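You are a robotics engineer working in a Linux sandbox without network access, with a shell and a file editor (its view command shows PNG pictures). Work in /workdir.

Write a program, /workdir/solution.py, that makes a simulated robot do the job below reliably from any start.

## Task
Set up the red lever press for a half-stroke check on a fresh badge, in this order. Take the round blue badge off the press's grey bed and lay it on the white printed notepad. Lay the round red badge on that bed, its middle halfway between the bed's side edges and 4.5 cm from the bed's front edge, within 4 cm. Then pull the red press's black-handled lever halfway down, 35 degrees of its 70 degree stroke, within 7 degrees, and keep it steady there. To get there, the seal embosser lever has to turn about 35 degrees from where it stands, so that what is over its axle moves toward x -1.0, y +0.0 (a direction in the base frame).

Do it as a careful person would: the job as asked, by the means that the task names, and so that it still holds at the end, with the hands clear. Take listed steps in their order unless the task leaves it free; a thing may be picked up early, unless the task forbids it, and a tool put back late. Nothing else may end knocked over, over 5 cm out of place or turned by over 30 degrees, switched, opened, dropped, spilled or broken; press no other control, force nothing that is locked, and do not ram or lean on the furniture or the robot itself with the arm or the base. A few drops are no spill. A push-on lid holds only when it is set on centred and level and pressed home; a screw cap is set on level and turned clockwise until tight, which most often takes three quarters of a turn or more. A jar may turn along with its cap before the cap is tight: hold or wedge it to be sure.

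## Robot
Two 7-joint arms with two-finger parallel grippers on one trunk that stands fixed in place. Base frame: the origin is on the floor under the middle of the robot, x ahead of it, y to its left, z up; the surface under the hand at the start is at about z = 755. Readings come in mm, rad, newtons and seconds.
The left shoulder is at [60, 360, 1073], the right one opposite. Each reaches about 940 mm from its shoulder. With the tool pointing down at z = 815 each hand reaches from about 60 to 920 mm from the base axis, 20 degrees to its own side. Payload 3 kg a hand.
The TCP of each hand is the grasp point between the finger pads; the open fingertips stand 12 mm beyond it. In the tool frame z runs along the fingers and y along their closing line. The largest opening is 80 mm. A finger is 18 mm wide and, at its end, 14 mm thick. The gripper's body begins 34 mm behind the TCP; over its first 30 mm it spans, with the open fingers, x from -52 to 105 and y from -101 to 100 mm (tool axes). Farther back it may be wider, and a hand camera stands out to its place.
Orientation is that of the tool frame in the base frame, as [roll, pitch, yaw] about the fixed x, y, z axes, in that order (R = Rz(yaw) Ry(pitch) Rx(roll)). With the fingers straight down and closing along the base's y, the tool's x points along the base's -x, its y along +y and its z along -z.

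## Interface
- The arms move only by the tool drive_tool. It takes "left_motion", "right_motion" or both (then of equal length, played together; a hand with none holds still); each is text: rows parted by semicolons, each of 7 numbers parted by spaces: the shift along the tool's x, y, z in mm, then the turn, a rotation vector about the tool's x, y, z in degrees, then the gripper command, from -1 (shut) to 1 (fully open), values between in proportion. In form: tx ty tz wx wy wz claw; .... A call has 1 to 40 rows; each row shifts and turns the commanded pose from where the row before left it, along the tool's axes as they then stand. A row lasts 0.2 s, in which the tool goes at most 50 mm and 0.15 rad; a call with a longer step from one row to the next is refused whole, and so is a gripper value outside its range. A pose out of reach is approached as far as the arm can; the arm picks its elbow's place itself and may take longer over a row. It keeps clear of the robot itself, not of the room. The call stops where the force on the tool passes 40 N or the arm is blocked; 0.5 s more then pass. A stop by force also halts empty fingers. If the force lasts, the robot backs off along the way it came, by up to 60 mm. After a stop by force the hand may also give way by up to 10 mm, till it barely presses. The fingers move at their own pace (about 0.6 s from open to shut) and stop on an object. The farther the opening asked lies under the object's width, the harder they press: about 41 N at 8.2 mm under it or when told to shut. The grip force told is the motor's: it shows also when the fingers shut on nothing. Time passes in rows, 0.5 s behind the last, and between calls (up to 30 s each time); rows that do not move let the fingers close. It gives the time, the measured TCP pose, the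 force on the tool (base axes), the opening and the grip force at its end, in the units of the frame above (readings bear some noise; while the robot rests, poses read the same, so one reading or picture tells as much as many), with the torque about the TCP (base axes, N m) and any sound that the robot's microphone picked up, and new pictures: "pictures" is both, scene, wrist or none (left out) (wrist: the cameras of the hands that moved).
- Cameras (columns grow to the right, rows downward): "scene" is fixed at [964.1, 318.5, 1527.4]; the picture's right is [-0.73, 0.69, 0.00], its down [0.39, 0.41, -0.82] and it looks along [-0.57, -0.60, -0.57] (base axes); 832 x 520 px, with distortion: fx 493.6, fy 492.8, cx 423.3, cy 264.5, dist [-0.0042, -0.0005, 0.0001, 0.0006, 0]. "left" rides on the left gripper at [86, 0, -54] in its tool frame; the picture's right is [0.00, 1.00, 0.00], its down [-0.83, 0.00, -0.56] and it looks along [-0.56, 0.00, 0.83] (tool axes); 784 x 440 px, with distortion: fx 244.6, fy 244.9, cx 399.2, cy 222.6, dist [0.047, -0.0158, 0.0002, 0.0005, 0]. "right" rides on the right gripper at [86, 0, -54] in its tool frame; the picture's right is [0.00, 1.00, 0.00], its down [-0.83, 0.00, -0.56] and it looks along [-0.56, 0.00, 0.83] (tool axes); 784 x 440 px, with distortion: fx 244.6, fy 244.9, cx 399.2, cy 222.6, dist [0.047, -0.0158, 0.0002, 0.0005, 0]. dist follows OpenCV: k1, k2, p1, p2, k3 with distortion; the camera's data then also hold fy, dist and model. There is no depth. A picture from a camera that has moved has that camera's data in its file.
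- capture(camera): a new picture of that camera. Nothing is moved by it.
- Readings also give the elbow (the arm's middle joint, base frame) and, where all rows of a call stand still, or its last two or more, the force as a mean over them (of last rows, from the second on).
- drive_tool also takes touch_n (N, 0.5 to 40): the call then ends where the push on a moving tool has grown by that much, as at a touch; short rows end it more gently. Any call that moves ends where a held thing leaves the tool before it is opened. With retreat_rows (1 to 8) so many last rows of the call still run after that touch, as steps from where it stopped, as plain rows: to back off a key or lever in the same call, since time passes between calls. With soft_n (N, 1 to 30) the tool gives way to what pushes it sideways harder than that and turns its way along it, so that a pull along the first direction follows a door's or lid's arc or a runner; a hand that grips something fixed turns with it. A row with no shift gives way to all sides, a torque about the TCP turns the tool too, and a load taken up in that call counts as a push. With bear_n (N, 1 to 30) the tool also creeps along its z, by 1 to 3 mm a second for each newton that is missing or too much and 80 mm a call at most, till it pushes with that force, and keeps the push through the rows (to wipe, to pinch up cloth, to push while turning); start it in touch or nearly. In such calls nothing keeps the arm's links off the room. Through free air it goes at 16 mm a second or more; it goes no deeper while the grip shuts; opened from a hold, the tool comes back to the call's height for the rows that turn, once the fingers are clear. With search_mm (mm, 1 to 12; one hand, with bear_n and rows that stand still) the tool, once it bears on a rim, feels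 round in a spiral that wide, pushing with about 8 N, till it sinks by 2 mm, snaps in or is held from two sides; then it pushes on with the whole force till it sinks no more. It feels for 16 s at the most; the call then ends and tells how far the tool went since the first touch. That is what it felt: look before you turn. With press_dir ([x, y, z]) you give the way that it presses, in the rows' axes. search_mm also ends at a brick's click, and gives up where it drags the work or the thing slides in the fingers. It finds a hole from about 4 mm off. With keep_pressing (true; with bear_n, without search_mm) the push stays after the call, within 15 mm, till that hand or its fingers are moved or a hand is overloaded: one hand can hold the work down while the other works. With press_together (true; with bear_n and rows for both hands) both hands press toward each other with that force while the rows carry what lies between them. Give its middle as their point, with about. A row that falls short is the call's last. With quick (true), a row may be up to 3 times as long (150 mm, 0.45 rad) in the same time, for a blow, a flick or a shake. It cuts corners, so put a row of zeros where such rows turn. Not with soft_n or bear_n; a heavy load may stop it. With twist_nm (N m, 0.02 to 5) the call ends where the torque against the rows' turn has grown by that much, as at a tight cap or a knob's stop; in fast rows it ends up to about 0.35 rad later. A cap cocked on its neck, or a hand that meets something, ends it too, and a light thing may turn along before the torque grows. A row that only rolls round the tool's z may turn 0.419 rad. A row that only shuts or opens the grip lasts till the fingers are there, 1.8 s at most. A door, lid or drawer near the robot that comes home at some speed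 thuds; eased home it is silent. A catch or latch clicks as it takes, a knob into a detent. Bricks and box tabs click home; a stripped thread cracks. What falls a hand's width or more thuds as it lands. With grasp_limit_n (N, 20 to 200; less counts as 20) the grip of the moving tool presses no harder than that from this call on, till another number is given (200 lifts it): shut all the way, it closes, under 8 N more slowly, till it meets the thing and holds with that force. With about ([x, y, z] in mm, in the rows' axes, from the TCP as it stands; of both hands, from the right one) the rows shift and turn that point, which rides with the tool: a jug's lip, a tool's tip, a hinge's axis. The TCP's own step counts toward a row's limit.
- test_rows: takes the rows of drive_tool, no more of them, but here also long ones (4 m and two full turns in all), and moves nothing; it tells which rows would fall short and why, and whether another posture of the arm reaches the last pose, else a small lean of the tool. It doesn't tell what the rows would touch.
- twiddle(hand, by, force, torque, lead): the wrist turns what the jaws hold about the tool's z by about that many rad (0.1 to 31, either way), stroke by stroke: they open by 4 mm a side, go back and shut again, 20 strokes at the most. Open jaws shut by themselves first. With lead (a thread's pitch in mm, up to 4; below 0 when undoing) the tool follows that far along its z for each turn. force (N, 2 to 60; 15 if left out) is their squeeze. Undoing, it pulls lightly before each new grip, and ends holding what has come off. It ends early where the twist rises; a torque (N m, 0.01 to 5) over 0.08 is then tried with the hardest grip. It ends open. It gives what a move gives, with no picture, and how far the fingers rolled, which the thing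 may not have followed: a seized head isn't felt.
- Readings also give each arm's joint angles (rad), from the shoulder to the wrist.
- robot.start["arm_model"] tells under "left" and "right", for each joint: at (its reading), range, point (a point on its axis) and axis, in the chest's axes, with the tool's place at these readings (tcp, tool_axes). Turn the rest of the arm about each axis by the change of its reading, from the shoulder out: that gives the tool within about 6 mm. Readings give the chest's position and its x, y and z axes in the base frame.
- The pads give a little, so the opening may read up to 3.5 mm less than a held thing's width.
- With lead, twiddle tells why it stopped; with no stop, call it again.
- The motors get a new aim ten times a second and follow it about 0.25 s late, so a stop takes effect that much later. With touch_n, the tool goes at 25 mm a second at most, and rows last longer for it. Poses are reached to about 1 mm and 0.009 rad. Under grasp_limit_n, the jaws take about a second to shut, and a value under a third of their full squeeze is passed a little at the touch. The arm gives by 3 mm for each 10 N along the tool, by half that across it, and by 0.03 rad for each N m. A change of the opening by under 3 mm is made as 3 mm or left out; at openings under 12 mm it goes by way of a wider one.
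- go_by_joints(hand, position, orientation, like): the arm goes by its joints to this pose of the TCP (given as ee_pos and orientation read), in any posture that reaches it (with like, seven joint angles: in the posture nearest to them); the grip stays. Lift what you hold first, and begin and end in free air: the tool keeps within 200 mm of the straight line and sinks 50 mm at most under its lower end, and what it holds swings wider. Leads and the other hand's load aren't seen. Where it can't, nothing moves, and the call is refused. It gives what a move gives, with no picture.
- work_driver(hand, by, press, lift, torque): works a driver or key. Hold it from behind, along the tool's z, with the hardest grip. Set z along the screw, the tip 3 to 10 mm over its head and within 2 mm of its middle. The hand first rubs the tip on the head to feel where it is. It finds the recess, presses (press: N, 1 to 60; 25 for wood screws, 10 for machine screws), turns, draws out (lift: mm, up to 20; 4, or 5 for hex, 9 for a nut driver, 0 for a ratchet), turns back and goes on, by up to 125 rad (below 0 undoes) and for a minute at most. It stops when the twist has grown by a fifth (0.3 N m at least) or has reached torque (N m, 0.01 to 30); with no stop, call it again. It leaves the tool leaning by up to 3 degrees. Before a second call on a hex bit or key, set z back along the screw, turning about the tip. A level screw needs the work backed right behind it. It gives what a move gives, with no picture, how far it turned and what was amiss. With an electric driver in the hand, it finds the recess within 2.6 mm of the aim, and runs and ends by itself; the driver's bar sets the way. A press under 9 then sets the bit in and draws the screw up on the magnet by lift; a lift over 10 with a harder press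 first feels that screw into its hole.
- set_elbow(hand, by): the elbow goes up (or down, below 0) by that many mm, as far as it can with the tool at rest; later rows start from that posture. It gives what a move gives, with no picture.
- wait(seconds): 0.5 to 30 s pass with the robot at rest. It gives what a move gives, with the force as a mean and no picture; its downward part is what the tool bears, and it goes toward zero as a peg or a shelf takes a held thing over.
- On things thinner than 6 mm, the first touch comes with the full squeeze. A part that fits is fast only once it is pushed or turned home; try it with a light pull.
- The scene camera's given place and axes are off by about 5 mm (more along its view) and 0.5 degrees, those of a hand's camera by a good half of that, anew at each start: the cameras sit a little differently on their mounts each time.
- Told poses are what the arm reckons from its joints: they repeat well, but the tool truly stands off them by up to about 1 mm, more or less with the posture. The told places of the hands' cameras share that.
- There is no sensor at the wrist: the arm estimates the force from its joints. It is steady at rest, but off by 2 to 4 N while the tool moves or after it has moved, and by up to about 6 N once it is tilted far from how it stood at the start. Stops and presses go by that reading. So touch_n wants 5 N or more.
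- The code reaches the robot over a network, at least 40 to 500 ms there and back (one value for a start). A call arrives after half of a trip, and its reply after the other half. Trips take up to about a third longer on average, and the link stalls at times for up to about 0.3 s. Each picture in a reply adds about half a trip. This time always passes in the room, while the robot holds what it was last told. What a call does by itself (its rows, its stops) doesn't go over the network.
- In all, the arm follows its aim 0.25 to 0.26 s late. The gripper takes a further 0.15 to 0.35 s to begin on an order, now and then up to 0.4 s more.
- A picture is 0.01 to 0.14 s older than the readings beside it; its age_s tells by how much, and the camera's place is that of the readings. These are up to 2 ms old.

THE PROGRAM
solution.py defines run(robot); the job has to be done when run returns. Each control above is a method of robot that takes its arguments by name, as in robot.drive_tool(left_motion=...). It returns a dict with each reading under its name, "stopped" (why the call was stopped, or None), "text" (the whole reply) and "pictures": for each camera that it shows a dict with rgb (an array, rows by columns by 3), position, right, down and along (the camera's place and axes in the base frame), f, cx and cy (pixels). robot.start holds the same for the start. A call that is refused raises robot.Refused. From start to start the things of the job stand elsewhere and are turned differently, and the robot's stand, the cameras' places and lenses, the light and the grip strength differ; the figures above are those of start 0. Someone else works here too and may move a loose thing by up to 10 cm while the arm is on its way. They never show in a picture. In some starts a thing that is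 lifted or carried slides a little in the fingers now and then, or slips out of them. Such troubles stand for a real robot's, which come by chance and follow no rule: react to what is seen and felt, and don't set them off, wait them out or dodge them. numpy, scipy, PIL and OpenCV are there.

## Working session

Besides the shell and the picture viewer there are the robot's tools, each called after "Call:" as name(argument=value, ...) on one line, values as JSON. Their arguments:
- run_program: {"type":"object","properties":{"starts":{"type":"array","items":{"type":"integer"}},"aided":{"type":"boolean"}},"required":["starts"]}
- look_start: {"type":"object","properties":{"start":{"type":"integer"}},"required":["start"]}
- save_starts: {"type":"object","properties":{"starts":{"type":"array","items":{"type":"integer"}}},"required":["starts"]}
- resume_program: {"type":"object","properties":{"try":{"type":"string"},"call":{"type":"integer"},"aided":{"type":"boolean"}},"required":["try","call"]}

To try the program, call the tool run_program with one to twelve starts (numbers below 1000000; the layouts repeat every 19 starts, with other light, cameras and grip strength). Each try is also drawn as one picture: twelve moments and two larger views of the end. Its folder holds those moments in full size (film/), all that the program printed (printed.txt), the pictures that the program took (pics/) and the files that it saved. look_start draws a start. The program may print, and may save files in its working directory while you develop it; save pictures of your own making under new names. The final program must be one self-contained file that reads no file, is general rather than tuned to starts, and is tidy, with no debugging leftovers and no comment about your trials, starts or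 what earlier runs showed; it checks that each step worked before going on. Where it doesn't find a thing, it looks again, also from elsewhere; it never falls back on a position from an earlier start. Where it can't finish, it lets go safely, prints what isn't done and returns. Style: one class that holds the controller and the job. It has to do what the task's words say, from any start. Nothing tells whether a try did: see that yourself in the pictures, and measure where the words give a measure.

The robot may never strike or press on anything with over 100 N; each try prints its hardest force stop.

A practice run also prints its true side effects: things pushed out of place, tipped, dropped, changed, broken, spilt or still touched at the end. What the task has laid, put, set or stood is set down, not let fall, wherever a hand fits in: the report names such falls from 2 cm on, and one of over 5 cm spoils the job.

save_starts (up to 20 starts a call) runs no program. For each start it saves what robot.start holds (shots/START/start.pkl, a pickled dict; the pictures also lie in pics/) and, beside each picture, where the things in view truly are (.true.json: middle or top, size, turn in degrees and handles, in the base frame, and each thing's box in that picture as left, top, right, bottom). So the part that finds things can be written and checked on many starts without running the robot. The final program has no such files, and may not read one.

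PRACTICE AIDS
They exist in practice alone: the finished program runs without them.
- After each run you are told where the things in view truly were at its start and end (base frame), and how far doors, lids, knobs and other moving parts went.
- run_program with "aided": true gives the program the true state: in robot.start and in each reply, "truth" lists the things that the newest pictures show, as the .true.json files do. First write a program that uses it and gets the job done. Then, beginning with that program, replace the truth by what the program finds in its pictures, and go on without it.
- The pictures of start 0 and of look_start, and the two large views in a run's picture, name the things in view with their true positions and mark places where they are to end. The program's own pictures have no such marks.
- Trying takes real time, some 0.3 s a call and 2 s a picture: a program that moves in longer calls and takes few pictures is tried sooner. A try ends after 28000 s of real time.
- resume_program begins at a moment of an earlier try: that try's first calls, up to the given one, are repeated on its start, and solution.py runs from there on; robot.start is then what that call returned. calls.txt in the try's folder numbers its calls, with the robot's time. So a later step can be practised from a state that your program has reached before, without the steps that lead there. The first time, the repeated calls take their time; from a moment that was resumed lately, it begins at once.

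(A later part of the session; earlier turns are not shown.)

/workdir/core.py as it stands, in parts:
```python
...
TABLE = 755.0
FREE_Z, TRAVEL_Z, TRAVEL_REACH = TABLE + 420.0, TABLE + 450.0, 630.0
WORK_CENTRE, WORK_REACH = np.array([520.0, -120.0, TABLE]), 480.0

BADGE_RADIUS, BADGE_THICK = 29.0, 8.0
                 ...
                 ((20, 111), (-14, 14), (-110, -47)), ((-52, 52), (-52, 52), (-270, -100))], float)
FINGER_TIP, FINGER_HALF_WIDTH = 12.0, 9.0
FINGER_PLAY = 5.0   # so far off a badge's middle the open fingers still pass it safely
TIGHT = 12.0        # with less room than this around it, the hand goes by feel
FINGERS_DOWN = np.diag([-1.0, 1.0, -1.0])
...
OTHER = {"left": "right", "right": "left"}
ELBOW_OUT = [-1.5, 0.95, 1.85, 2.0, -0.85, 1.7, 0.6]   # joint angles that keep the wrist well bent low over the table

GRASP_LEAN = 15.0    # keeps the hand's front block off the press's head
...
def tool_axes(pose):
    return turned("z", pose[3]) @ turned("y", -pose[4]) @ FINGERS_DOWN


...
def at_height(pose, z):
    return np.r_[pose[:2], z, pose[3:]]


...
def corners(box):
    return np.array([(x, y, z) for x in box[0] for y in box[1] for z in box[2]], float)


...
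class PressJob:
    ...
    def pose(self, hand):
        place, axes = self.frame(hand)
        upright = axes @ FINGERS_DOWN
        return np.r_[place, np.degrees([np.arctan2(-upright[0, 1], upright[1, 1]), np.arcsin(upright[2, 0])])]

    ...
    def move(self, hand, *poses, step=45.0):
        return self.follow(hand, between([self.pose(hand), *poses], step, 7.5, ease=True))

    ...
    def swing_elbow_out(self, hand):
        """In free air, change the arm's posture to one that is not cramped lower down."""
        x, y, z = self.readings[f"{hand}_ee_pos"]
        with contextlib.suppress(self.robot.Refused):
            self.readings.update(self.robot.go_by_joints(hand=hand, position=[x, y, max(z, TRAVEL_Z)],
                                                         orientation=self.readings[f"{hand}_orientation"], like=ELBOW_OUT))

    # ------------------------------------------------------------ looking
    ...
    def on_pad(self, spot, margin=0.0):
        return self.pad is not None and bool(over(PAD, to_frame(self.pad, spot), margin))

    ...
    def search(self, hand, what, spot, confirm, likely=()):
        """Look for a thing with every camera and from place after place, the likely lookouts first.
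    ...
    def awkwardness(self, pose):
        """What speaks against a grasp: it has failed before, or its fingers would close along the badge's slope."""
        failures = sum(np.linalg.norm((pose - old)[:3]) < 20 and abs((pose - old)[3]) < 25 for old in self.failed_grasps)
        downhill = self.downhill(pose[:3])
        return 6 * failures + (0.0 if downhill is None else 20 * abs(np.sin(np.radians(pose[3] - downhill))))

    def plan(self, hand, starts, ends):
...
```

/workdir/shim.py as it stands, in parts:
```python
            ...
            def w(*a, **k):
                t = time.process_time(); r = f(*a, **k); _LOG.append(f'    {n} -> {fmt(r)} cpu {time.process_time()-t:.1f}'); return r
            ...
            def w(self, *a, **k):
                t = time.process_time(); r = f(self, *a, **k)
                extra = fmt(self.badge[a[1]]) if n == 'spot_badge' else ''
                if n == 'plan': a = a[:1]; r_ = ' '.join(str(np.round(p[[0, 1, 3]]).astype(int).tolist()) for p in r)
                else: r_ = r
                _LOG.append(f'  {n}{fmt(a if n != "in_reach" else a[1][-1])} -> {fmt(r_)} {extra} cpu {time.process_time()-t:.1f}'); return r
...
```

View /workdir/runs/048_start45678/film.png

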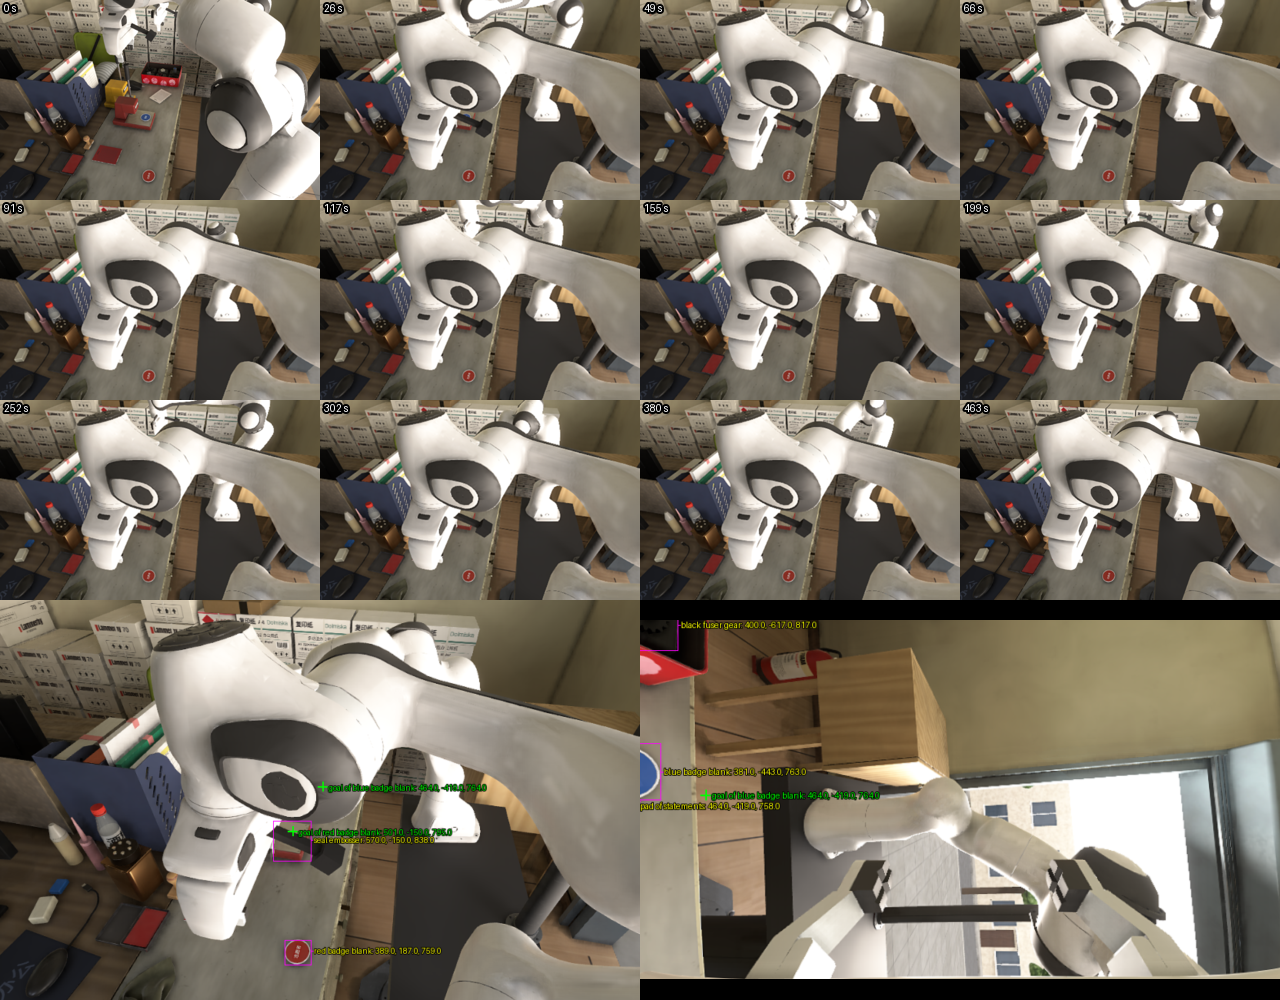

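```bash
cd /workdir && grep -v "look(" runs/048_start45678/log.txt | awk '/^#6[5-9] /{f=1} f{print} /^#16[0-9] /{exit}' | grep -v "capture\|fit_pad\|in_reach\|search" | cut -c1-215
```

```text
#67 t155.1 r n17 [] p[443.8, -421.4, 1204.8] F[-0.1, -0.8, 1.3] w80.0 q[-1.54, 1.28, 2.25, 2.0, -0.8, 2.16, 0.8] 
  spot_badge({..},blue,[520.0, -120.0, 755.0],480.00) -> True [421.3, -500.3, 755.0] cpu 0.3
#70 t157.2 r n4 [] p[406.2, -500.2, 1205.2] F[-0.3, -0.5, 0.6] w80.0 q[-1.68, 1.38, 2.31, 2.03, -0.85, 2.28, 0.67] 
  spot_badge({..},blue,[421.3, -500.3, 755.0],120.00) -> True [421.3, -499.7, 755.0] cpu 0.0
#72 t158.8 r n0 ['joints'] p[405.9, -500.3, 1205.7] F[-0.6, -1.5, 0.5] w80.0 q[-2.01, 1.03, 2.26, 2.08, -0.67, 2.0, 0.38] 
  plan(right) -> [422, -497, -105] [422, -497, -105] [496, -275, 0] [496, -150, 0] [496, -150, 0]  cpu 0.6
#74 t164.8 r n22 [] p[432.0, -465.4, 894.8] F[0.7, -2.0, 1.4] w80.0 q[-2.84, 0.13, 2.6, 2.73, -0.57, 0.62, 2.07] 
  spot_badge({..},blue,[421.3, -499.7, 755.0],130.00) -> True [420.7, -496.1, 758.5] cpu 0.1
#76 t165.8 r n1 [] p[432.0, -465.4, 894.9] F[0.8, -1.9, 1.3] w80.0 q[-2.84, 0.13, 2.6, 2.73, -0.57, 0.62, 2.07] 
  spot_badge({..},blue,[421.3, -499.7, 755.0],130.00) -> True [420.7, -496.1, 758.4] cpu 0.1
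  TEST right hand would fall short: row 2 (row 2: joint 1, 7 at its end (1 is at the shoulder); short by 97.0 mm and 0.017 rad; another posture of the arm reaches the last pose)
  plan(right) -> [421, -493, -90] [421, -493, -90] [496, -275, 0] [496, -150, 0] [496, -150, 0]  cpu 0.6
#80 t168.0 r n3 [] p[420.9, -459.1, 897.2] F[-0.6, -2.1, 0.1] w80.0 q[-2.76, 0.21, 2.49, 2.79, -0.75, 0.58, 1.96] 
  spot_badge({..},blue,[420.7, -496.1, 758.4],130.00) -> True [420.9, -496.0, 758.5] cpu 0.1
#82 t169.5 r n3 [] p[420.3, -481.8, 816.6] F[-0.2, -1.7, 1.9] w80.0 q[-2.52, -0.2, 2.23, 2.79, -0.52, 0.19, 1.8] 
  spot_badge({..},blue,[420.7, -496.1, 758.4],130.00) -> True [421.6, -495.2, 759.4] cpu 0.1
#84 t170.9 r n3 [] p[420.9, -491.4, 788.7] F[0.2, -1.6, 0.5] w80.0 q[-2.62, -0.34, 2.37, 2.77, -0.27, 0.08, 1.63] 
#85 t173.1 r n8 ['touch_n'] p[422.6, -492.2, 777.9] F[-0.4, -1.3, 0.5] w80.0 q[-2.66, -0.39, 2.43, 2.77, -0.17, 0.02, 1.56] 
#86 t175.4 r n22 ['touch_n'] p[422.7, -491.7, 775.0] F[-0.3, -1.3, 1.3] w79.8 q[-2.67, -0.4, 2.44, 2.76, -0.16, 0.02, 1.56] STOP stopped in row 9 (right hand): the force on the tool changed by as much as was asked; 
  TRUTH blue badge blank [422.0, -497.0, 763.0] tilt 8
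#87 t176.2 r n1 [] p[421.3, -492.1, 775.8] F[0.0, -1.4, 1.3] w80.0 q[-2.66, -0.39, 2.43, 2.76, -0.17, 0.03, 1.55] 
  TRUTH blue badge blank [421.0, -497.0, 763.0] tilt 8
#88 t177.8 r n1 [] p[421.8, -491.8, 779.5] F[0.8, -1.3, -0.2] w0.0 q[-2.64, -0.38, 2.41, 2.76, -0.17, 0.06, 1.55] STOP stopped in row 1 (right hand): the force on the tool passed its limit at 53 N (the readings are 
  TRUTH blue badge blank [402.0, -501.0, 759.0] tilt 0
  TRUTH pad of statements [463.0, -420.0, 758.0] tilt 0
  close_on(right,[421.6, -492.1, 773.3, -90.0, 15.0]) -> False  cpu 0.0
  pick(right,blue) -> False  cpu 1.8
#89 t179.2 r n1 [] p[421.8, -491.8, 779.3] F[0.8, -1.1, 0.3] w80.0 q[-2.64, -0.38, 2.41, 2.76, -0.17, 0.05, 1.55] 
#90 t183.5 r n16 [] p[421.7, -458.3, 1205.2] F[-0.7, 0.0, -0.3] w80.0 q[-0.83, -0.74, 0.51, 2.35, 0.1, 1.35, 1.13] 
#93 t191.0 r n20 [] p[446.5, -432.8, 1205.0] F[-0.7, -1.7, 0.9] w80.0 q[-0.42, -0.39, 0.2, 2.09, 0.03, 1.64, -0.23] 
  spot_badge({..},blue,[520.0, -120.0, 755.0],480.00) -> True [401.1, -503.9, 755.0] cpu 0.3
#96 t193.4 r n5 [] p[386.4, -504.5, 1204.5] F[-0.8, 0.1, 0.4] w80.0 q[-0.49, -0.51, 0.09, 2.2, -0.04, 1.64, -0.42] 
  spot_badge({..},blue,[401.1, -503.9, 755.0],120.00) -> True [401.0, -503.9, 755.0] cpu 0.0
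#98 t198.6 r n0 ['joints'] p[386.4, -504.8, 1205.1] F[-0.3, -0.7, 0.2] w80.0 q[-2.06, 1.08, 2.29, 2.12, -0.67, 2.01, 0.38] 
  plan(right) -> [399, -501, -60] [399, -501, -60] [496, -275, 0] [496, -150, 0] [496, -150, 0]  cpu 0.6
#100 t202.6 r n13 [] p[404.0, -499.1, 898.7] F[0.7, -1.1, 0.0] w80.0 q[-2.22, 0.97, 1.69, 2.71, -1.19, 1.08, 1.48] 
  spot_badge({..},blue,[401.0, -503.9, 755.0],130.00) -> True [400.9, -500.4, 755.0] cpu 0.0
#102 t206.8 r n17 ['touch_n'] p[403.1, -497.8, 813.4] F[-0.3, -1.3, 0.8] w80.0 q[-2.01, 0.88, 1.36, 2.73, -1.65, 0.89, 1.78] 
  spot_badge({..},blue,[401.0, -503.9, 755.0],130.00) -> True [402.0, -500.9, 755.0] cpu 0.0
#104 t208.8 r n6 ['touch_n'] p[405.4, -496.5, 785.1] F[0.3, -0.7, 1.2] w80.0 q[-1.9, 0.9, 1.24, 2.71, -1.87, 0.91, 1.95] 
#105 t211.6 r n9 ['touch_n'] p[404.9, -494.9, 774.9] F[-0.7, -1.7, 0.6] w80.0 q[-1.87, 0.92, 1.2, 2.7, -1.9, 0.91, 1.96] STOP stopped in row 9 (right hand): the force on the tool changed by as much as was asked; the
#106 t212.4 r n1 [] p[404.4, -496.5, 774.9] F[-0.7, -1.2, 0.6] w80.0 q[-1.87, 0.92, 1.2, 2.7, -1.9, 0.9, 1.96] 
#107 t213.8 r n1 [] p[405.1, -495.8, 775.5] F[-0.4, -1.4, 0.0] w0.0 q[-1.87, 0.92, 1.2, 2.7, -1.9, 0.9, 1.96] 
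  TRUTH blue badge blank [427.0, -520.0, 759.0] tilt 0
  TRUTH pad of statements [464.0, -419.0, 758.0] tilt 0
  close_on(right,[404.8, -495.7, 768.9, -60.0, 15.0]) -> False  cpu 0.0
  pick(right,blue) -> False  cpu 0.9
#108 t215.2 r n1 [] p[405.0, -495.7, 775.6] F[-0.4, -1.4, 0.0] w80.0 q[-1.87, 0.91, 1.2, 2.7, -1.9, 0.9, 1.96] 
#109 t218.8 r n15 [] p[405.9, -495.6, 1205.3] F[-0.9, -0.9, 0.6] w80.0 q[-2.28, 1.0, 2.37, 2.24, -0.63, 1.71, 1.32] 
#111 t223.2 r n14 [] p[444.2, -418.8, 1204.6] F[-0.8, -1.3, 1.1] w80.0 q[-1.82, 0.96, 2.22, 2.05, -0.61, 1.93, 0.55] 
  spot_badge({..},blue,[520.0, -120.0, 755.0],480.00) -> True [425.5, -523.2, 755.0] cpu 0.3
#114 t225.7 r n5 [] p[410.3, -523.7, 1204.5] F[0.1, -1.0, 0.2] w80.0 q[-1.97, 1.08, 2.23, 2.04, -0.73, 2.04, 0.38] 
  spot_badge({..},blue,[425.5, -523.2, 755.0],120.00) -> True [425.3, -523.2, 755.0] cpu 0.0
#116 t226.7 r n0 ['joints'] p[410.4, -523.6, 1204.5] F[0.0, -1.0, 0.3] w80.0 q[-1.97, 1.08, 2.23, 2.04, -0.73, 2.04, 0.38] 
  plan(right) -> [426, -520, -105] [426, -520, -105] [496, -275, 0] [496, -150, 0] [496, -150, 0]  cpu 0.6
#118 t232.5 r n22 [] p[434.8, -487.7, 895.0] F[-0.3, -2.6, 0.5] w80.0 q[-2.67, 0.13, 2.37, 2.7, -0.64, 0.62, 2.08] 
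  spot_badge({..},blue,[425.3, -523.2, 755.0],130.00) -> True [425.4, -518.8, 755.0] cpu 0.0
#120 t236.9 r n18 ['touch_n'] p[428.8, -510.1, 811.1] F[-1.4, -1.6, 0.9] w80.0 q[-2.43, -0.33, 2.2, 2.73, 0.01, 0.23, 1.61] 
  spot_badge({..},blue,[425.3, -523.2, 755.0],130.00) -> True [426.0, -519.8, 755.0] cpu 0.0
#122 t238.9 r n6 ['touch_n'] p[422.4, -514.7, 785.7] F[0.4, -0.6, 1.1] w80.0 q[-2.56, -0.41, 2.36, 2.72, 0.16, 0.15, 1.51] 
#123 t240.6 r n9 ['touch_n'] p[422.0, -514.6, 781.7] F[-0.8, 1.7, 0.2] w80.0 q[-2.57, -0.42, 2.37, 2.72, 0.17, 0.14, 1.51] STOP stopped in row 5 (right hand): the force on the tool changed by as much as was asked; t
  close_on(right,[422.0, -515.5, 768.9, -105.0, 15.0]) -> False  cpu 0.0
  pick(right,blue) -> False  cpu 0.9
#124 t244.4 r n15 [] p[432.1, -485.0, 1205.6] F[-0.5, -1.7, 0.0] w80.0 q[-1.08, -0.7, 0.65, 2.26, 0.16, 1.41, 1.27] 
#127 t252.2 r n23 [] p[447.0, -432.1, 1204.4] F[-0.7, -1.4, -0.6] w80.0 q[-0.6, -0.42, 0.35, 2.09, 0.08, 1.64, -0.29] 
  spot_badge({..},blue,[520.0, -120.0, 755.0],480.00) -> True [425.9, -523.0, 755.0] cpu 0.3
#130 t254.7 r n5 [] p[410.6, -522.6, 1204.6] F[0.2, -1.2, 0.8] w80.0 q[-0.65, -0.42, 0.22, 2.12, -0.01, 1.63, -0.47] 
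  spot_badge({..},blue,[425.9, -523.0, 755.0],120.00) -> True [425.8, -522.8, 755.0] cpu 0.0
#132 t259.0 r n0 ['joints'] p[410.4, -522.9, 1205.3] F[-0.7, -0.9, 1.1] w80.0 q[-2.01, 1.03, 2.23, 2.04, -0.7, 2.01, 0.34] 
  plan(right) -> [425, -520, -75] [425, -520, -75] [496, -275, 0] [496, -150, 0] [496, -150, 0]  cpu 0.7
#134 t263.7 r n16 [] p[421.9, -486.7, 894.5] F[1.0, -1.2, -0.3] w80.0 q[-2.13, 0.77, 1.73, 2.74, -1.37, 0.99, 1.99] 
  spot_badge({..},blue,[425.8, -522.8, 755.0],130.00) -> True [425.8, -519.5, 755.0] cpu 0.0
#136 t265.6 r n3 [] p[427.5, -507.6, 812.6] F[-1.2, -1.1, -0.3] w80.0 q[-1.3, 0.27, 0.8, 2.66, -1.35, 0.39, 2.08] 
  spot_badge({..},blue,[425.8, -522.8, 755.0],130.00) -> True [426.4, -519.9, 755.0] cpu 0.0
#138 t267.7 r n6 ['touch_n'] p[429.5, -515.7, 784.9] F[-0.3, -1.1, 0.5] w80.0 q[-0.33, 0.3, -0.18, 2.63, -1.28, 0.14, 2.08] 
#139 t270.0 r n9 ['touch_n'] p[430.5, -514.4, 776.4] F[0.6, -1.2, 1.2] w80.0 q[-0.12, 0.34, -0.38, 2.62, -1.25, 0.08, 2.09] STOP stopped in row 9 (right hand): the force on the tool changed by as much as was asked; 
#140 t270.8 r n1 [] p[430.5, -516.0, 777.4] F[-0.1, 1.4, -0.4] w80.0 q[-0.13, 0.34, -0.36, 2.62, -1.22, 0.08, 2.06] 
#141 t272.6 r n1 [] p[430.6, -515.7, 777.7] F[-0.8, 0.0, 0.2] w0.0 q[-0.14, 0.34, -0.36, 2.62, -1.22, 0.08, 2.05] 
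  close_on(right,[430.4, -515.6, 768.9, -75.0, 15.0]) -> False  cpu 0.0
  pick(right,blue) -> False  cpu 1.0
#142 t274.2 r n1 [] p[430.6, -516.0, 777.5] F[0.3, -0.3, 1.9] w80.0 q[-0.13, 0.34, -0.37, 2.62, -1.23, 0.08, 2.06] 
#143 t277.9 r n16 [] p[421.4, -485.9, 1204.7] F[0.4, -1.7, -0.2] w80.0 q[-0.07, -0.65, -0.12, 2.37, -0.31, 1.32, 1.2] 
#146 t284.0 r n17 [] p[447.7, -432.1, 1205.1] F[0.1, -0.8, 1.0] w80.0 q[0.32, -0.42, -0.39, 2.09, -0.16, 1.66, -0.02] 
  spot_badge({..},blue,[520.0, -120.0, 755.0],480.00) -> True [425.8, -523.0, 755.0] cpu 0.2
#149 t286.2 r n5 [] p[410.4, -523.1, 1204.9] F[-0.3, -1.2, -0.2] w80.0 q[0.26, -0.49, -0.51, 2.11, -0.27, 1.67, -0.18] 
  spot_badge({..},blue,[425.8, -523.0, 755.0],120.00) -> True [425.4, -523.0, 755.0] cpu 0.0
#151 t291.7 r n0 ['joints'] p[410.7, -523.8, 1204.9] F[-0.5, -0.6, 0.8] w80.0 q[-2.01, 1.04, 2.23, 2.04, -0.7, 2.01, 0.34] 
  plan(right) -> [426, -520, -105] [426, -520, -105] [496, -275, 0] [496, -150, 0] [496, -150, 0]  cpu 0.5
#153 t297.4 r n22 [] p[434.5, -488.6, 894.3] F[-0.8, -1.4, 1.2] w80.0 q[-2.71, 0.12, 2.41, 2.7, -0.64, 0.62, 2.08] 
  spot_badge({..},blue,[425.4, -523.0, 755.0],130.00) -> True [425.4, -518.9, 755.0] cpu 0.0
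#155 t301.6 r n17 ['touch_n'] p[428.9, -508.6, 812.3] F[0.5, -1.1, -0.7] w80.0 q[-2.45, -0.31, 2.2, 2.72, -0.04, 0.24, 1.66] 
  spot_badge({..},blue,[425.4, -523.0, 755.0],130.00) -> True [426.0, -519.8, 755.0] cpu 0.0
#157 t303.6 r n6 ['touch_n'] p[422.3, -516.1, 784.8] F[0.1, -2.2, -0.4] w80.0 q[-2.57, -0.41, 2.36, 2.72, 0.18, 0.16, 1.49] 
#158 t305.8 r n8 ['touch_n'] p[421.8, -515.5, 772.7] F[0.2, -1.0, 0.6] w80.0 q[-2.63, -0.45, 2.43, 2.71, 0.21, 0.11, 1.48] 
#159 t308.4 r n20 ['touch_n'] p[421.6, -514.6, 769.2] F[-0.1, -1.2, 0.8] w80.0 q[-2.64, -0.46, 2.45, 2.7, 0.21, 0.11, 1.48] STOP stopped in row 10 (right hand): the force on the tool changed by as much as was asked;
#160 t309.1 r n1 [] p[421.8, -515.6, 770.2] F[0.0, -0.3, 0.3] w80.0 q[-2.65, -0.45, 2.45, 2.7, 0.22, 0.12, 1.47] 
```

```bash
cd /workdir && python3 - <<'EOF'
import glob,re,numpy as np
rows=[]
for f in sorted(glob.glob('runs/0[2-4]*/log.txt')):
    last={}
    for l in open(f):
        m=re.match(r'#(\d+) t(\S+) (\w) n\d+ (\[.*?\]) p(\[.*?\]) F(\[.*?\]) w(\S+) q(\[.*?\])(.*)',l)
        if not m: continue
        h=m[3]; q=np.array(eval(m[8])); p=eval(m[5])
        if 'joints' in m[4] and h in last:
            rows.append((np.abs(q-last[h][0]).max(),f,m[1],h,last[h][0],q,last[h][1],p,m[9][:50],float(m[2])-last[h][2]))
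        last[h]=(q,p,float(m[2]))
print(len(rows))
rows.sort(key=lambda r:-r[0])
for r in rows[:25]: print(round(r[0],2),r[1][5:-8],r[2],r[3],r[4].tolist(),'->',r[5].tolist(),np.round(r[6]).tolist(),r[8])
print('left examples')
for r in [r for r in rows if r[3]=='l'][:12]: print(round(r[0],2),r[1][5:-8],r[2],r[3],r[4].tolist(),'->',r[5].tolist(),np.round(r[6]).tolist(),r[8])
EOF
cat kin.py | head -60
```

```text
85
3.09 033_start45678 157 r [1.34, -0.72, -0.89, 2.05, -0.42, 1.77, 0.59] -> [-1.61, 0.89, 2.2, 2.03, -0.54, 1.85, 0.73] [455.0, -315.0, 1205.0]  
2.74 048_start45678 151 r [0.26, -0.49, -0.51, 2.11, -0.27, 1.67, -0.18] -> [-2.01, 1.04, 2.23, 2.04, -0.7, 2.01, 0.34] [410.0, -523.0, 1205.0]  
2.39 037_start260003 53 l [0.61, -0.46, -0.07, 2.16, 0.08, 1.62, 0.55] -> [-1.43, 0.81, 2.32, 2.14, -0.37, 1.71, 1.07] [372.0, 152.0, 1205.0]  
2.34 037_start311 53 l [0.55, -0.46, -0.01, 2.17, 0.1, 1.61, 0.54] -> [-1.43, 0.8, 2.33, 2.15, -0.37, 1.7, 1.07] [371.0, 149.0, 1205.0]  
2.31 022_start59 54 l [0.41, -0.5, 0.03, 2.2, 0.1, 1.64, 0.43] -> [-1.5, 0.85, 2.34, 2.17, -0.39, 1.74, 1.02] [375.0, 185.0, 1204.0]  
2.27 037_start882481 95 l [0.46, -0.45, 0.05, 2.16, 0.12, 1.62, 0.5] -> [-1.42, 0.8, 2.32, 2.14, -0.38, 1.71, 1.07] [373.0, 152.0, 1205.0]  
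2.2 048_start45678 98 r [-0.49, -0.51, 0.09, 2.2, -0.04, 1.64, -0.42] -> [-2.06, 1.08, 2.29, 2.12, -0.67, 2.01, 0.38] [386.0, -504.0, 1204.0]  
2.18 048_start45678 173 r [-0.56, -0.62, 0.19, 2.27, 0.02, 1.68, -0.42] -> [-2.08, 1.11, 2.37, 2.2, -0.61, 2.02, 0.47] [362.0, -471.0, 1205.0]  
2.13 033_start45678 135 r [-0.22, -0.55, 0.2, 2.21, 0.09, 1.68, -0.06] -> [-1.8, 0.98, 2.33, 2.17, -0.51, 1.88, 0.73] [403.0, -342.0, 1205.0]  
2.07 022_start74 84 l [0.5, -0.32, 0.13, 2.04, 0.16, 1.6, 0.61] -> [-1.23, 0.67, 2.2, 2.03, -0.34, 1.66, 1.12] [380.0, 82.0, 1204.0]  
2.01 043_start668146 21 r [0.3, -0.3, 0.14, 2.02, 0.13, 1.62, 0.43] -> [-1.3, 0.73, 2.15, 2.0, -0.42, 1.72, 0.99] [430.0, -150.0, 1204.0]  
2.01 048_start45678 132 r [-0.65, -0.42, 0.22, 2.12, -0.01, 1.63, -0.47] -> [-2.01, 1.03, 2.23, 2.04, -0.7, 2.01, 0.34] [411.0, -523.0, 1205.0]  
1.95 044_start5791 21 r [0.22, -0.31, 0.21, 2.02, 0.14, 1.61, 0.41] -> [-1.3, 0.74, 2.16, 2.0, -0.42, 1.72, 0.98] [430.0, -151.0, 1205.0]  
1.94 022_start62 22 r [0.2, -0.21, 0.11, 1.92, 0.09, 1.63, 0.3] -> [-1.3, 0.75, 2.05, 1.9, -0.49, 1.77, 0.86] [483.0, -203.0, 1205.0]  
1.89 044_start5734 21 r [0.16, -0.31, 0.26, 2.02, 0.16, 1.62, 0.39] -> [-1.3, 0.74, 2.15, 2.0, -0.42, 1.71, 0.99] [430.0, -150.0, 1204.0]  
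1.87 022_start59 22 r [0.27, -0.18, 0.13, 1.89, 0.11, 1.62, 0.4] -> [-1.18, 0.7, 2.0, 1.86, -0.45, 1.73, 0.92] [478.0, -153.0, 1205.0]  
1.86 044_start5914 21 r [0.1, -0.23, 0.2, 1.94, 0.11, 1.63, 0.29] -> [-1.31, 0.75, 2.06, 1.91, -0.48, 1.77, 0.87] [480.0, -204.0, 1204.0]  
1.85 044_start5810 21 r [0.12, -0.31, 0.3, 2.02, 0.17, 1.63, 0.38] -> [-1.3, 0.74, 2.15, 1.99, -0.42, 1.73, 0.98] [430.0, -152.0, 1204.0]  
1.82 037_start260003 21 r [0.22, -0.18, 0.19, 1.89, 0.12, 1.62, 0.39] -> [-1.19, 0.7, 2.01, 1.87, -0.45, 1.73, 0.92] [476.0, -152.0, 1205.0]  
1.8 048_start45678 201 r [-0.66, -0.62, 0.52, 2.2, 0.25, 1.71, -0.25] -> [-1.79, 0.97, 2.32, 2.16, -0.52, 1.88, 0.72] [409.0, -343.0, 1205.0]  
1.79 044_start5772 21 r [0.04, -0.33, 0.36, 2.02, 0.19, 1.63, 0.37] -> [-1.3, 0.74, 2.15, 2.0, -0.42, 1.72, 0.99] [429.0, -150.0, 1205.0]  
1.77 043_start579648 21 r [0.02, -0.32, 0.38, 2.01, 0.18, 1.63, 0.36] -> [-1.3, 0.73, 2.15, 1.99, -0.43, 1.72, 0.98] [434.0, -152.0, 1204.0]  
1.76 037_start882481 21 r [0.17, -0.16, 0.23, 1.87, 0.12, 1.62, 0.38] -> [-1.16, 0.68, 1.99, 1.85, -0.45, 1.73, 0.91] [482.0, -151.0, 1205.0]  
1.75 044_start5871 21 r [0.15, -0.08, 0.14, 1.78, 0.07, 1.63, 0.29] -> [-1.14, 0.7, 1.89, 1.75, -0.51, 1.78, 0.8] [528.0, -199.0, 1204.0]  
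1.74 048_start45678 257 r [2.13, 0.77, -2.61, 2.28, 0.24, 1.73, -0.63] -> [1.14, 0.6, -1.02, 1.7, -0.49, 2.35, -2.37] [364.0, -447.0, 1205.0]  STOP stopped (right hand): the arm was blocked (h
left examples
2.39 037_start260003 53 l [0.61, -0.46, -0.07, 2.16, 0.08, 1.62, 0.55] -> [-1.43, 0.81, 2.32, 2.14, -0.37, 1.71, 1.07] [372.0, 152.0, 1205.0]  
2.34 037_start311 53 l [0.55, -0.46, -0.01, 2.17, 0.1, 1.61, 0.54] -> [-1.43, 0.8, 2.33, 2.15, -0.37, 1.7, 1.07] [371.0, 149.0, 1205.0]  
2.31 022_start59 54 l [0.41, -0.5, 0.03, 2.2, 0.1, 1.64, 0.43] -> [-1.5, 0.85, 2.34, 2.17, -0.39, 1.74, 1.02] [375.0, 185.0, 1204.0]  
2.27 037_start882481 95 l [0.46, -0.45, 0.05, 2.16, 0.12, 1.62, 0.5] -> [-1.42, 0.8, 2.32, 2.14, -0.38, 1.71, 1.07] [373.0, 152.0, 1205.0]  
2.07 022_start74 84 l [0.5, -0.32, 0.13, 2.04, 0.16, 1.6, 0.61] -> [-1.23, 0.67, 2.2, 2.03, -0.34, 1.66, 1.12] [380.0, 82.0, 1204.0]  
1.67 022_start61 53 l [0.45, 0.02, 0.05, 1.67, 0.1, 1.64, 0.5] -> [-0.84, 0.59, 1.72, 1.65, -0.42, 1.72, 0.92] [514.0, 88.0, 1205.0]  
1.64 022_start65 54 l [0.47, -0.04, 0.17, 1.75, 0.14, 1.61, 0.63] -> [-0.84, 0.53, 1.81, 1.74, -0.32, 1.65, 1.02] [452.0, 28.0, 1205.0]  
1.59 026_start125 53 l [0.71, -0.06, 0.28, 1.78, 0.19, 1.53, 0.97] -> [-0.74, 0.23, 1.87, 1.78, -0.03, 1.52, 1.14] [314.0, -98.0, 1204.0]  
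1.43 043_start668146 53 l [0.51, -0.07, 0.46, 1.78, 0.2, 1.55, 0.95] -> [-0.76, 0.25, 1.89, 1.78, -0.04, 1.53, 1.15] [315.0, -92.0, 1205.0]  
0.01 022_start65 72 l [-0.89, 0.4, 1.78, 1.74, -0.22, 1.62, 0.93] -> [-0.9, 0.39, 1.78, 1.74, -0.21, 1.62, 0.92] [453.0, 28.0, 1206.0]  
import pickle, numpy as np
from scipy.spatial.transform import Rotation as R
from scipy import optimize
import core
S=pickle.load(open('shots/0/start.pkl','rb'))
CH=np.array(S['chest position'])
def fk(h,q):
    m=S['arm_model'][h]; Rm=np.eye(3); t=np.zeros(3); pts=[];axs=[]
    for a,p,ax,qq in zip(m['at'],m['point'],m['axis'],q):
        p=np.array(p);ax=np.array(ax)/np.linalg.norm(ax)
        pts.append(Rm@p+t+CH);axs.append(Rm@ax)
        r=R.from_rotvec(ax*(qq-a)).as_matrix()
        t=t+Rm@(p-r@p); Rm=Rm@r
    return Rm@np.array(m['tcp'])+t+CH, Rm@np.array(m['tool_axes']).T, np.array(pts), np.array(axs)
def swivel(h,pts):
    s,e,w=pts[0],pts[3],pts[4]
    n=(w-s)/np.linalg.norm(w-s); up=np.array([0,0,1.])-n*n[2]; up/=np.linalg.norm(up)
    side=np.cross(up,n)*(1 if h=='left' else -1)
    return np.degrees(np.arctan2((e-s)@side,(e-s)@up))
def ik(h,pose,sw,q0):
    A=core.tool_axes(pose)
    def f(q):
        p,M,pts,_=fk(h,q)
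        return np.r_[p-pose[:3],200*R.from_matrix(M@A.T).as_rotvec(),3*(swivel(h,pts)-sw)]
    r=optimize.least_squares(f,q0); return r.x,r.cost
if __name__=='__main__':
    np.set_printoptions(precision=2,suppress=True,linewidth=200)
    print(S['arm_model']['left']['range'], S['arm_model']['left']['axis'][0])
    for name,h,pose in [('park','right',[350,-500,1245,0,0]),('parkL','left',[350,340,1245,0,0]),('pad1 y0','right',[437,-421,776,0,15]),('pad1 y45','right',[437,-421,776,45,15]),('pad1 y90','right',[437,-421,776,90,15]),('pad near 90','right',[330,-360,776,90,15]),('pad near 0','right',[330,-360,776,0,15]),
        ('bed near','right',[443,-200,809,0,15]),('bed near up','right',[410,-200,935,0,15]),('lever near','right',[418,-204,1072,0,35]),('lever near back','right',[378,-204,1130,0,35]),('drag near','right',[440,-200,830,0,42]),('bedL far','left',[597,-200,809,0,15]),('red near','left',[364,213,769,0,15]),('red near -90','left',[364,213,769,-90,15])]:
        print(name); q=np.array([-.5,.5,.7,2.3,-.8,.9,1.])
        for sw in (60,45,30,15,0):
            q,c=ik(h,np.array(pose,float),sw,q); print('  ',sw,q,round(c,1),'elbow',fk(h,q)[2][3].round())
```

```bash
cd /workdir && cat > swingstat.py <<'EOF'
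import glob,re,numpy as np, core, kin
from scipy import optimize
from scipy.spatial.transform import Rotation as R
np.set_printoptions(precision=2,suppress=True,linewidth=200)
PTS=np.vstack([core.corners(b) for b in core.HAND])
def sweep(h,a,b):
    p0=kin.fk(h,a)[0]; low=1e9; far=0; tilt=0
    for s in np.linspace(0,1,25):
        p,M,_,_=kin.fk(h,a+(b-a)*s)
        low=min(low,(p+PTS@M.T)[:,2].min()); far=max(far,np.linalg.norm(p-p0)); tilt=max(tilt,np.degrees(np.arccos(-M[2,2])))
    return round(low-p0[2]),round(far),round(tilt)
def nearest(h,q,like):
    p0,M0,_,_=kin.fk(h,q); like=np.array(like)
    def f(x):
        p,M,_,_=kin.fk(h,x); return np.r_[p-p0,300*R.from_matrix(M@M0.T).as_rotvec(),0.5*(x-like)]
    return optimize.least_squares(f,like).x
E=np.array(core.ELBOW_OUT); Mi=E*[-1,1,-1,1,-1,1,-1]
out=[]
for f in sorted(glob.glob('runs/0[2-4]*/log.txt')):
    last={}
    for l in open(f):
        m=re.match(r'#(\d+) t(\S+) (\w) n\d+ (\[.*?\]) p(\[.*?\]) F(\[.*?\]) w(\S+) q(\[.*?\])(.*)',l)
        if not m: continue
        h={'l':'left','r':'right'}[m[3]]; q=np.array(eval(m[8]))
        if 'joints' in m[4] and h in last:
            a=last[h]
            out.append((sweep(h,a,nearest(h,a,E)),sweep(h,a,nearest(h,a,Mi)),f[5:-8],m[1],h,a))
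        last[h]=q
out.sort(key=lambda r:r[0][0])
for r in out[:22]: print(*r)
print('...'); 
for r in out[30::10]: print(*r)
EOF
python3 swingstat.py
```

```text
(-580, 456, 116) (-14, 11, 12) 048_start45678 257 right [ 2.13  0.77 -2.61  2.28  0.24  1.73 -0.63]
(-256, 249, 58) (-203, 175, 41) 048_start45678 151 right [ 0.26 -0.49 -0.51  2.11 -0.27  1.67 -0.18]
(-251, 215, 44) (-237, 229, 55) 037_start260003 53 left [ 0.61 -0.46 -0.07  2.16  0.08  1.62  0.55]
(-250, 218, 53) (-145, 131, 44) 033_start45678 157 right [ 1.34 -0.72 -0.89  2.05 -0.42  1.77  0.59]
(-249, 216, 47) (-244, 234, 58) 022_start59 54 left [ 0.41 -0.5   0.03  2.2   0.1   1.64  0.43]
(-247, 212, 43) (-241, 234, 56) 037_start311 53 left [ 0.55 -0.46 -0.01  2.17  0.1   1.61  0.54]
(-241, 207, 43) (-243, 235, 56) 037_start882481 95 left [ 0.46 -0.45  0.05  2.16  0.12  1.62  0.5 ]
(-239, 222, 59) (-278, 237, 55) 048_start45678 173 right [-0.56 -0.62  0.19  2.27  0.02  1.68 -0.42]
(-237, 227, 56) (-258, 224, 48) 048_start45678 98 right [-0.49 -0.51  0.09  2.2  -0.04  1.64 -0.42]
(-235, 214, 52) (-258, 237, 56) 033_start45678 135 right [-0.22 -0.55  0.2   2.21  0.09  1.68 -0.06]
(-214, 207, 50) (-248, 215, 45) 048_start45678 132 right [-0.65 -0.42  0.22  2.12 -0.01  1.63 -0.47]
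(-206, 175, 34) (-234, 234, 52) 022_start74 84 left [ 0.5  -0.32  0.13  2.04  0.16  1.6   0.61]
(-204, 187, 51) (-271, 241, 59) 048_start45678 201 right [-0.66 -0.62  0.52  2.2   0.25  1.71 -0.25]
(-203, 175, 36) (-224, 223, 50) 043_start668146 21 right [ 0.3  -0.3   0.14  2.02  0.13  1.62  0.43]
(-201, 173, 35) (-231, 231, 50) 044_start5791 21 right [ 0.22 -0.31  0.21  2.02  0.14  1.61  0.41]
(-196, 168, 36) (-233, 231, 51) 044_start5734 21 right [ 0.16 -0.31  0.26  2.02  0.16  1.62  0.39]
(-191, 163, 35) (-239, 238, 52) 044_start5772 21 right [ 0.04 -0.33  0.36  2.02  0.19  1.63  0.37]
(-191, 164, 36) (-234, 232, 52) 044_start5810 21 right [ 0.12 -0.31  0.3   2.02  0.17  1.63  0.38]
(-187, 165, 34) (-208, 204, 44) 022_start62 22 right [ 0.2  -0.21  0.11  1.92  0.09  1.63  0.3 ]
(-186, 159, 35) (-239, 239, 52) 043_start579648 21 right [ 0.02 -0.32  0.38  2.01  0.18  1.63  0.36]
(-185, 161, 34) (-217, 212, 46) 044_start5914 21 right [ 0.1  -0.23  0.2   1.94  0.11  1.63  0.29]
(-184, 158, 34) (-241, 240, 53) 026_start125 21 right [-0.02 -0.33  0.42  2.01  0.21  1.63  0.35]
...
(-149, 130, 27) (-172, 172, 36) 022_start67 22 right [ 0.3  -0.02  0.08  1.72  0.08  1.64  0.38]
(-135, 123, 31) (-219, 201, 40) 031_start45678 209 right [-0.68 -0.16  0.58  1.84  0.06  1.65 -0.11]
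(-14, 7, 12) (-468, 436, 88) 030_start45678 48 right [-1.89  0.65  2.25  2.03 -0.4   1.74  0.49]
(-14, 12, 12) (-570, 455, 110) 032_start45678 13 right [-2.36  0.83  2.51  2.25 -0.39  1.81  0.31]
(-14, 10, 12) (-580, 455, 113) 033_start45678 68 right [-2.32  0.87  2.5   2.26 -0.4   1.83  0.36]
(-14, 19, 12) (-472, 433, 91) 048_start45678 17 right [-2.17  0.56  2.45  2.1  -0.27  1.7   0.4 ]
```

```bash
cd /workdir && cp core.py core_v7.py && python3 - <<'EOF'
s=open('core.py').read()
def rep(a,b):
    global s
    assert s.count(a)==1,(s.count(a),a)
    s=s.replace(a,b)
rep('''FREE_Z, TRAVEL_Z, TRAVEL_REACH = TABLE + 420.0, TABLE + 450.0, 630.0
''','''FREE_Z, TRAVEL_Z, TRAVEL_REACH = TABLE + 420.0, TABLE + 450.0, 630.0
SWING_Z = TABLE + 550.0   # a hand that dips and tilts as the arm changes its posture still clears the levers from here
''')
rep('''ELBOW_OUT = [-1.5, 0.95, 1.85, 2.0, -0.85, 1.7, 0.6]   # joint angles that keep the wrist well bent low over the table
''','''# Joint angles, with the elbow out to either side, that keep the wrist well bent low over the table.
ELBOW_OUT = ([-1.5, 0.95, 1.85, 2.0, -0.85, 1.7, 0.6], [1.5, 0.95, -1.85, 2.0, 0.85, 1.7, -0.6])
''')
rep('''FINGER_TIP, FINGER_HALF_WIDTH = 12.0, 9.0
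''','''FINGER_TIP, FINGER_HALF_WIDTH = 12.0, 9.0
FINGER_TRACKS = ((-9, 9), (-55, -42, -30, 30, 42, 55), (FINGER_TIP,))   # where the tips pass as they shut on a badge
''')
rep('''        """In free air, change the arm's posture to one that is not cramped lower down."""
        x, y, z = self.readings[f"{hand}_ee_pos"]
        with contextlib.suppress(self.robot.Refused):
            self.readings.update(self.robot.go_by_joints(hand=hand, position=[x, y, max(z, TRAVEL_Z)],
                                                         orientation=self.readings[f"{hand}_orientation"], like=ELBOW_OUT))
''','''        """High up, change the arm's posture to one that is not cramped lower down; go back if it is stopped on the way."""
        self.move(hand, at_height(self.pose(hand), SWING_Z))
        (x, y, z), orientation, joints = (self.readings[f"{hand}_{key}"] for key in ("ee_pos", "orientation", "joint angles"))
        with contextlib.suppress(self.robot.Refused):
            for posture in (ELBOW_OUT[int(joints[2] < -0.8)], list(joints)):
                reply = self.robot.go_by_joints(hand=hand, position=[x, y, max(z, TRAVEL_Z)], orientation=orientation, like=posture)
                self.readings.update(reply)
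                if not reply["stopped"]:
                    return
''')
rep('''        """What speaks against a grasp: it has failed before, or its fingers would close along the badge's slope."""
        failures = sum(np.linalg.norm((pose - old)[:3]) < 20 and abs((pose - old)[3]) < 25 for old in self.failed_grasps)
        downhill = self.downhill(pose[:3])
        return 6 * failures + (0.0 if downhill is None else 20 * abs(np.sin(np.radians(pose[3] - downhill))))
''','''        """What speaks against a grasp: it has failed before, the notepad would hold a finger up, or the fingers
        would close along the badge's slope."""
        failures = sum(np.linalg.norm((pose - old)[:3]) < 20 and abs((pose - old)[3]) < 25 for old in self.failed_grasps)
        tips = pose[:3] + corners(FINGER_TRACKS) @ tool_axes(pose).T
        held_up = not self.on_pad(pose[:3]) and any(self.on_pad(tip, 3.0) for tip in tips)
        downhill = self.downhill(pose[:3])
        askew = 0.0 if downhill is None else abs(np.sin(np.radians(pose[3] - downhill)))
        return 6 * failures + 15 * held_up + 30 * askew
''')
open('core.py','w').write(s)
EOF
python3 -c "import core; print('ok')" && awk '{ if (length($0)>130) print NR": "length($0) }' core.py; grep -h -m1 "fit_lever" runs/0[34]*/log.txt | sed 's/cpu.*//' | sort | uniq -c | sort -k4 | awk '{print $4}' | tr '\n' ' '; cat core.py shim.py hpad.txt > solution.py
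```

```text
ok
548: 132
(-0.50,0.91) (-0.50,0.92) (-0.50,0.95) (-0.50,0.96) (-0.75,0.94) (-1.00,0.95) (-1.25,0.93) (0.00,0.95) (0.00,0.96) (0.00,0.98) (0.50,0.97) 
```

Call:
resume_program(try="033_start45678", call=30, aided=true)

```text
start 45678: the program ran to its end; ended at 431 s after 240 calls; force stops 0; side effects: none; picture: runs/049_start45678/film.png
truly, at the start (base frame, mm): blue badge blank middle [496.0, -150.0, 799.0], turned -90.0 degrees; pad of statements middle [462.0, -422.0, 758.0], turned -28.0 degrees; red badge blank middle [389.0, 187.0, 759.0], turned -90.0 degrees; seal embosser bed top [541.0, -150.0, 795.0], turned -90.0 degrees; seal embosser lever middle [600.0, -204.0, 1010.0], turned to 0.0 degrees (shut 0.0, open 70.0); badge press lever middle [720.0, -354.0, 1013.0], turned to 0.0 degrees (shut 0.0, open 70.0); black binder clip middle [500.0, -615.0, 820.0], turned -30.0 degrees
truly, at the end (base frame, mm): blue badge blank middle [458.0, -425.0, 765.0], turned 68.0 degrees; pad of statements middle [461.0, -422.0, 758.0], turned -28.0 degrees; red badge blank middle [389.0, 187.0, 759.0], turned -90.0 degrees; seal embosser bed top [541.0, -150.0, 795.0], turned -90.0 degrees; seal embosser lever middle [600.0, -204.0, 1010.0], turned to 0.0 degrees (shut 0.0, open 70.0); black binder clip middle [500.0, -615.0, 820.0], turned -30.0 degrees; black fuser gear middle [400.0, -615.0, 817.0], turned -90.0 degrees; old mains adapter middle [500.0, -615.0, 784.0], turned -90.0 degrees; old mains adapter middle [400.0, -615.0, 784.0], turned -90.0 degrees; black binder clip middle [600.0, -615.0, 820.0], turned 30.0 degrees; red flowered tin middle [500.0, -655.0, 797.0], turned -90.0 degrees; old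 mains adapter middle [600.0, -615.0, 784.0], turned -90.0 degrees; pickup roller middle [400.0, -690.0, 827.0], turned -60.0 degrees; white drive gear middle [500.0, -690.0, 817.0], turned 0.0 degrees; badge press ram middle [700.0, -290.0, 840.0], slid to -1.0 (shut -1.0, open 31.0); badge press lever middle [720.0, -354.0, 1013.0], turned to 0.0 degrees (shut 0.0, open 70.0)
truly, parts that move: seal embosser lever turns from 0 (shut) to 70 (open) degrees: 0 at the start, 0 to 0 on the way, 0 at the end; badge press lever turns from 0 (shut) to 70 (open) degrees: 0 at the start, 0 to 0 on the way, 0 at the end; seal embosser ram slides from -1 (shut) to 31 (open) mm: -1 at the start, -1 to -1 on the way, -1 at the end; badge press ram slides from -1 (shut) to 31 (open) mm: -1 at the start, -1 to -1 on the way, -1 at the end; cream cabinet top drawer key turns from 0 (shut) to 90 (open) degrees: -0 at the start, -0 to -0 on the way, -0 at the end; cream cabinet top drawer slides from 0 (shut) to 285 (open) mm: 0 at the start, 0 to 0 on the way, 0 at the end
(-30, 62) [([-29.0, 63.0, 8.0], 8)]
   seen [-27.  62.   0.] False pad [ 459. -425.   63.]
   picked [([-23.0, 62.0, 8.0], 9)] [ 388.4 -415.9  770.   -29.8   14.8]
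(80, 10) [([88.0, 6.0, 8.0], 8)]
   seen [85.  5.  0.] False pad [ 459. -425.   63.]
   picked [([88.0, 6.0, 8.0], 8)] [ 491.6 -345.7  769.9   60.1   15.1]
(-72, 0) [([-80.0, 1.0, 8.0], 8)]
   seen [-86.  -0.   0.] False pad [ 460. -424.   63.]
   picked [([-85.0, 0.0, 8.0], 8)] [ 420.8 -493.3  775.3  -90.    15. ]
(-76, 54) [([-76.0, 52.0, 9.0], 9)]
   seen [-78.  51.   0.] False pad [ 459. -425.   63.]
   picked [([-75.0, 53.0, 9.0], 9)] [ 378.9 -463.9  776.1 -105.2   15.1]
(60, 70) [([63.0, 71.0, 7.0], 7)]
   seen [60. 71.  0.] False pad [ 459. -425.   63.]
   picked [([63.0, 71.0, 7.0], 7)] [ 420.  -333.2  770.4  -45.    14.9]
(-20, -58) [([60.0, 63.0, 8.0], 8)]
   seen [57. 63.  0.] False pad [ 459. -425.   63.]
   picked [([60.0, 63.0, 8.0], 8)] [ 425.6 -340.9  770.   -29.7   14.9]
(-60, 58) [([-64.0, 58.0, 9.0], 9)]
   seen [-69.  58.   0.] False pad [ 460. -424.   63.]
   picked [([-63.0, 59.0, 11.0], 5)] [ 378.  -452.7  775.7 -120.2   15.1]
(10, -62) [([18.0, -67.0, 8.0], 8)]
   seen [ 16. -67.   0.] False pad [ 459. -425.   63.]
   picked [([20.0, -67.0, 8.0], 8)] [ 524.7 -437.   769.8  -29.5   15.1]
True True [([-4.0, 1.0, 10.0], 0)]
```

```bash
cd /workdir && python3 - <<'EOF'
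s=open('core.py').read()
a='''        (x, y, z), orientation, joints = (self.readings[f"{hand}_{key}"] for key in ("ee_pos", "orientation", "joint angles"))
        with contextlib.suppress(self.robot.Refused):
            for posture in (ELBOW_OUT[int(joints[2] < -0.8)], list(joints)):
                reply = self.robot.go_by_joints(hand=hand, position=[x, y, max(z, TRAVEL_Z)], orientation=orientation, like=posture)
'''
b='''        (x, y, z), joints = self.readings[f"{hand}_ee_pos"], self.readings[f"{hand}_joint angles"]
        goal = dict(hand=hand, position=[x, y, max(z, TRAVEL_Z)], orientation=self.readings[f"{hand}_orientation"])
        with contextlib.suppress(self.robot.Refused):
            for posture in (ELBOW_OUT[int(joints[2] < -0.8)], list(joints)):
                reply = self.robot.go_by_joints(**goal, like=posture)
'''
assert s.count(a)==1
open('core.py','w').write(s.replace(a,b))
EOF
python3 -c "import core; print('ok')"; cp core.py core_v8.py; cat core.py shim.py > solution.py
python3 - <<'EOF'
import glob,re,random
tried={int(re.search(r'start(\d+)',d)[1]) for d in glob.glob('/workdir/runs/*')}|{int(d.split('/')[-1]) for d in glob.glob('/workdir/shots/*') if d.split('/')[-1].isdigit()}
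random.seed(811)
for batch in range(2):
    out=[]
    for k in range(19):
        while True:
            n=random.randrange(1000,52000)*19+k
            if n not in tried: break
        tried.add(n); out.append(n)
    print(out)
EOF
```

```text
ok
[132373, 238280, 668270, 675415, 550453, 59912, 325096, 68521, 142090, 713706, 431310, 345393, 614985, 410280, 741527, 379502, 318665, 322276, 115842]
[487806, 532381, 141115, 837599, 148318, 60292, 432294, 382990, 312045, 657770, 503662, 622869, 145134, 381077, 83405, 783613, 704403, 927578, 877666]
```

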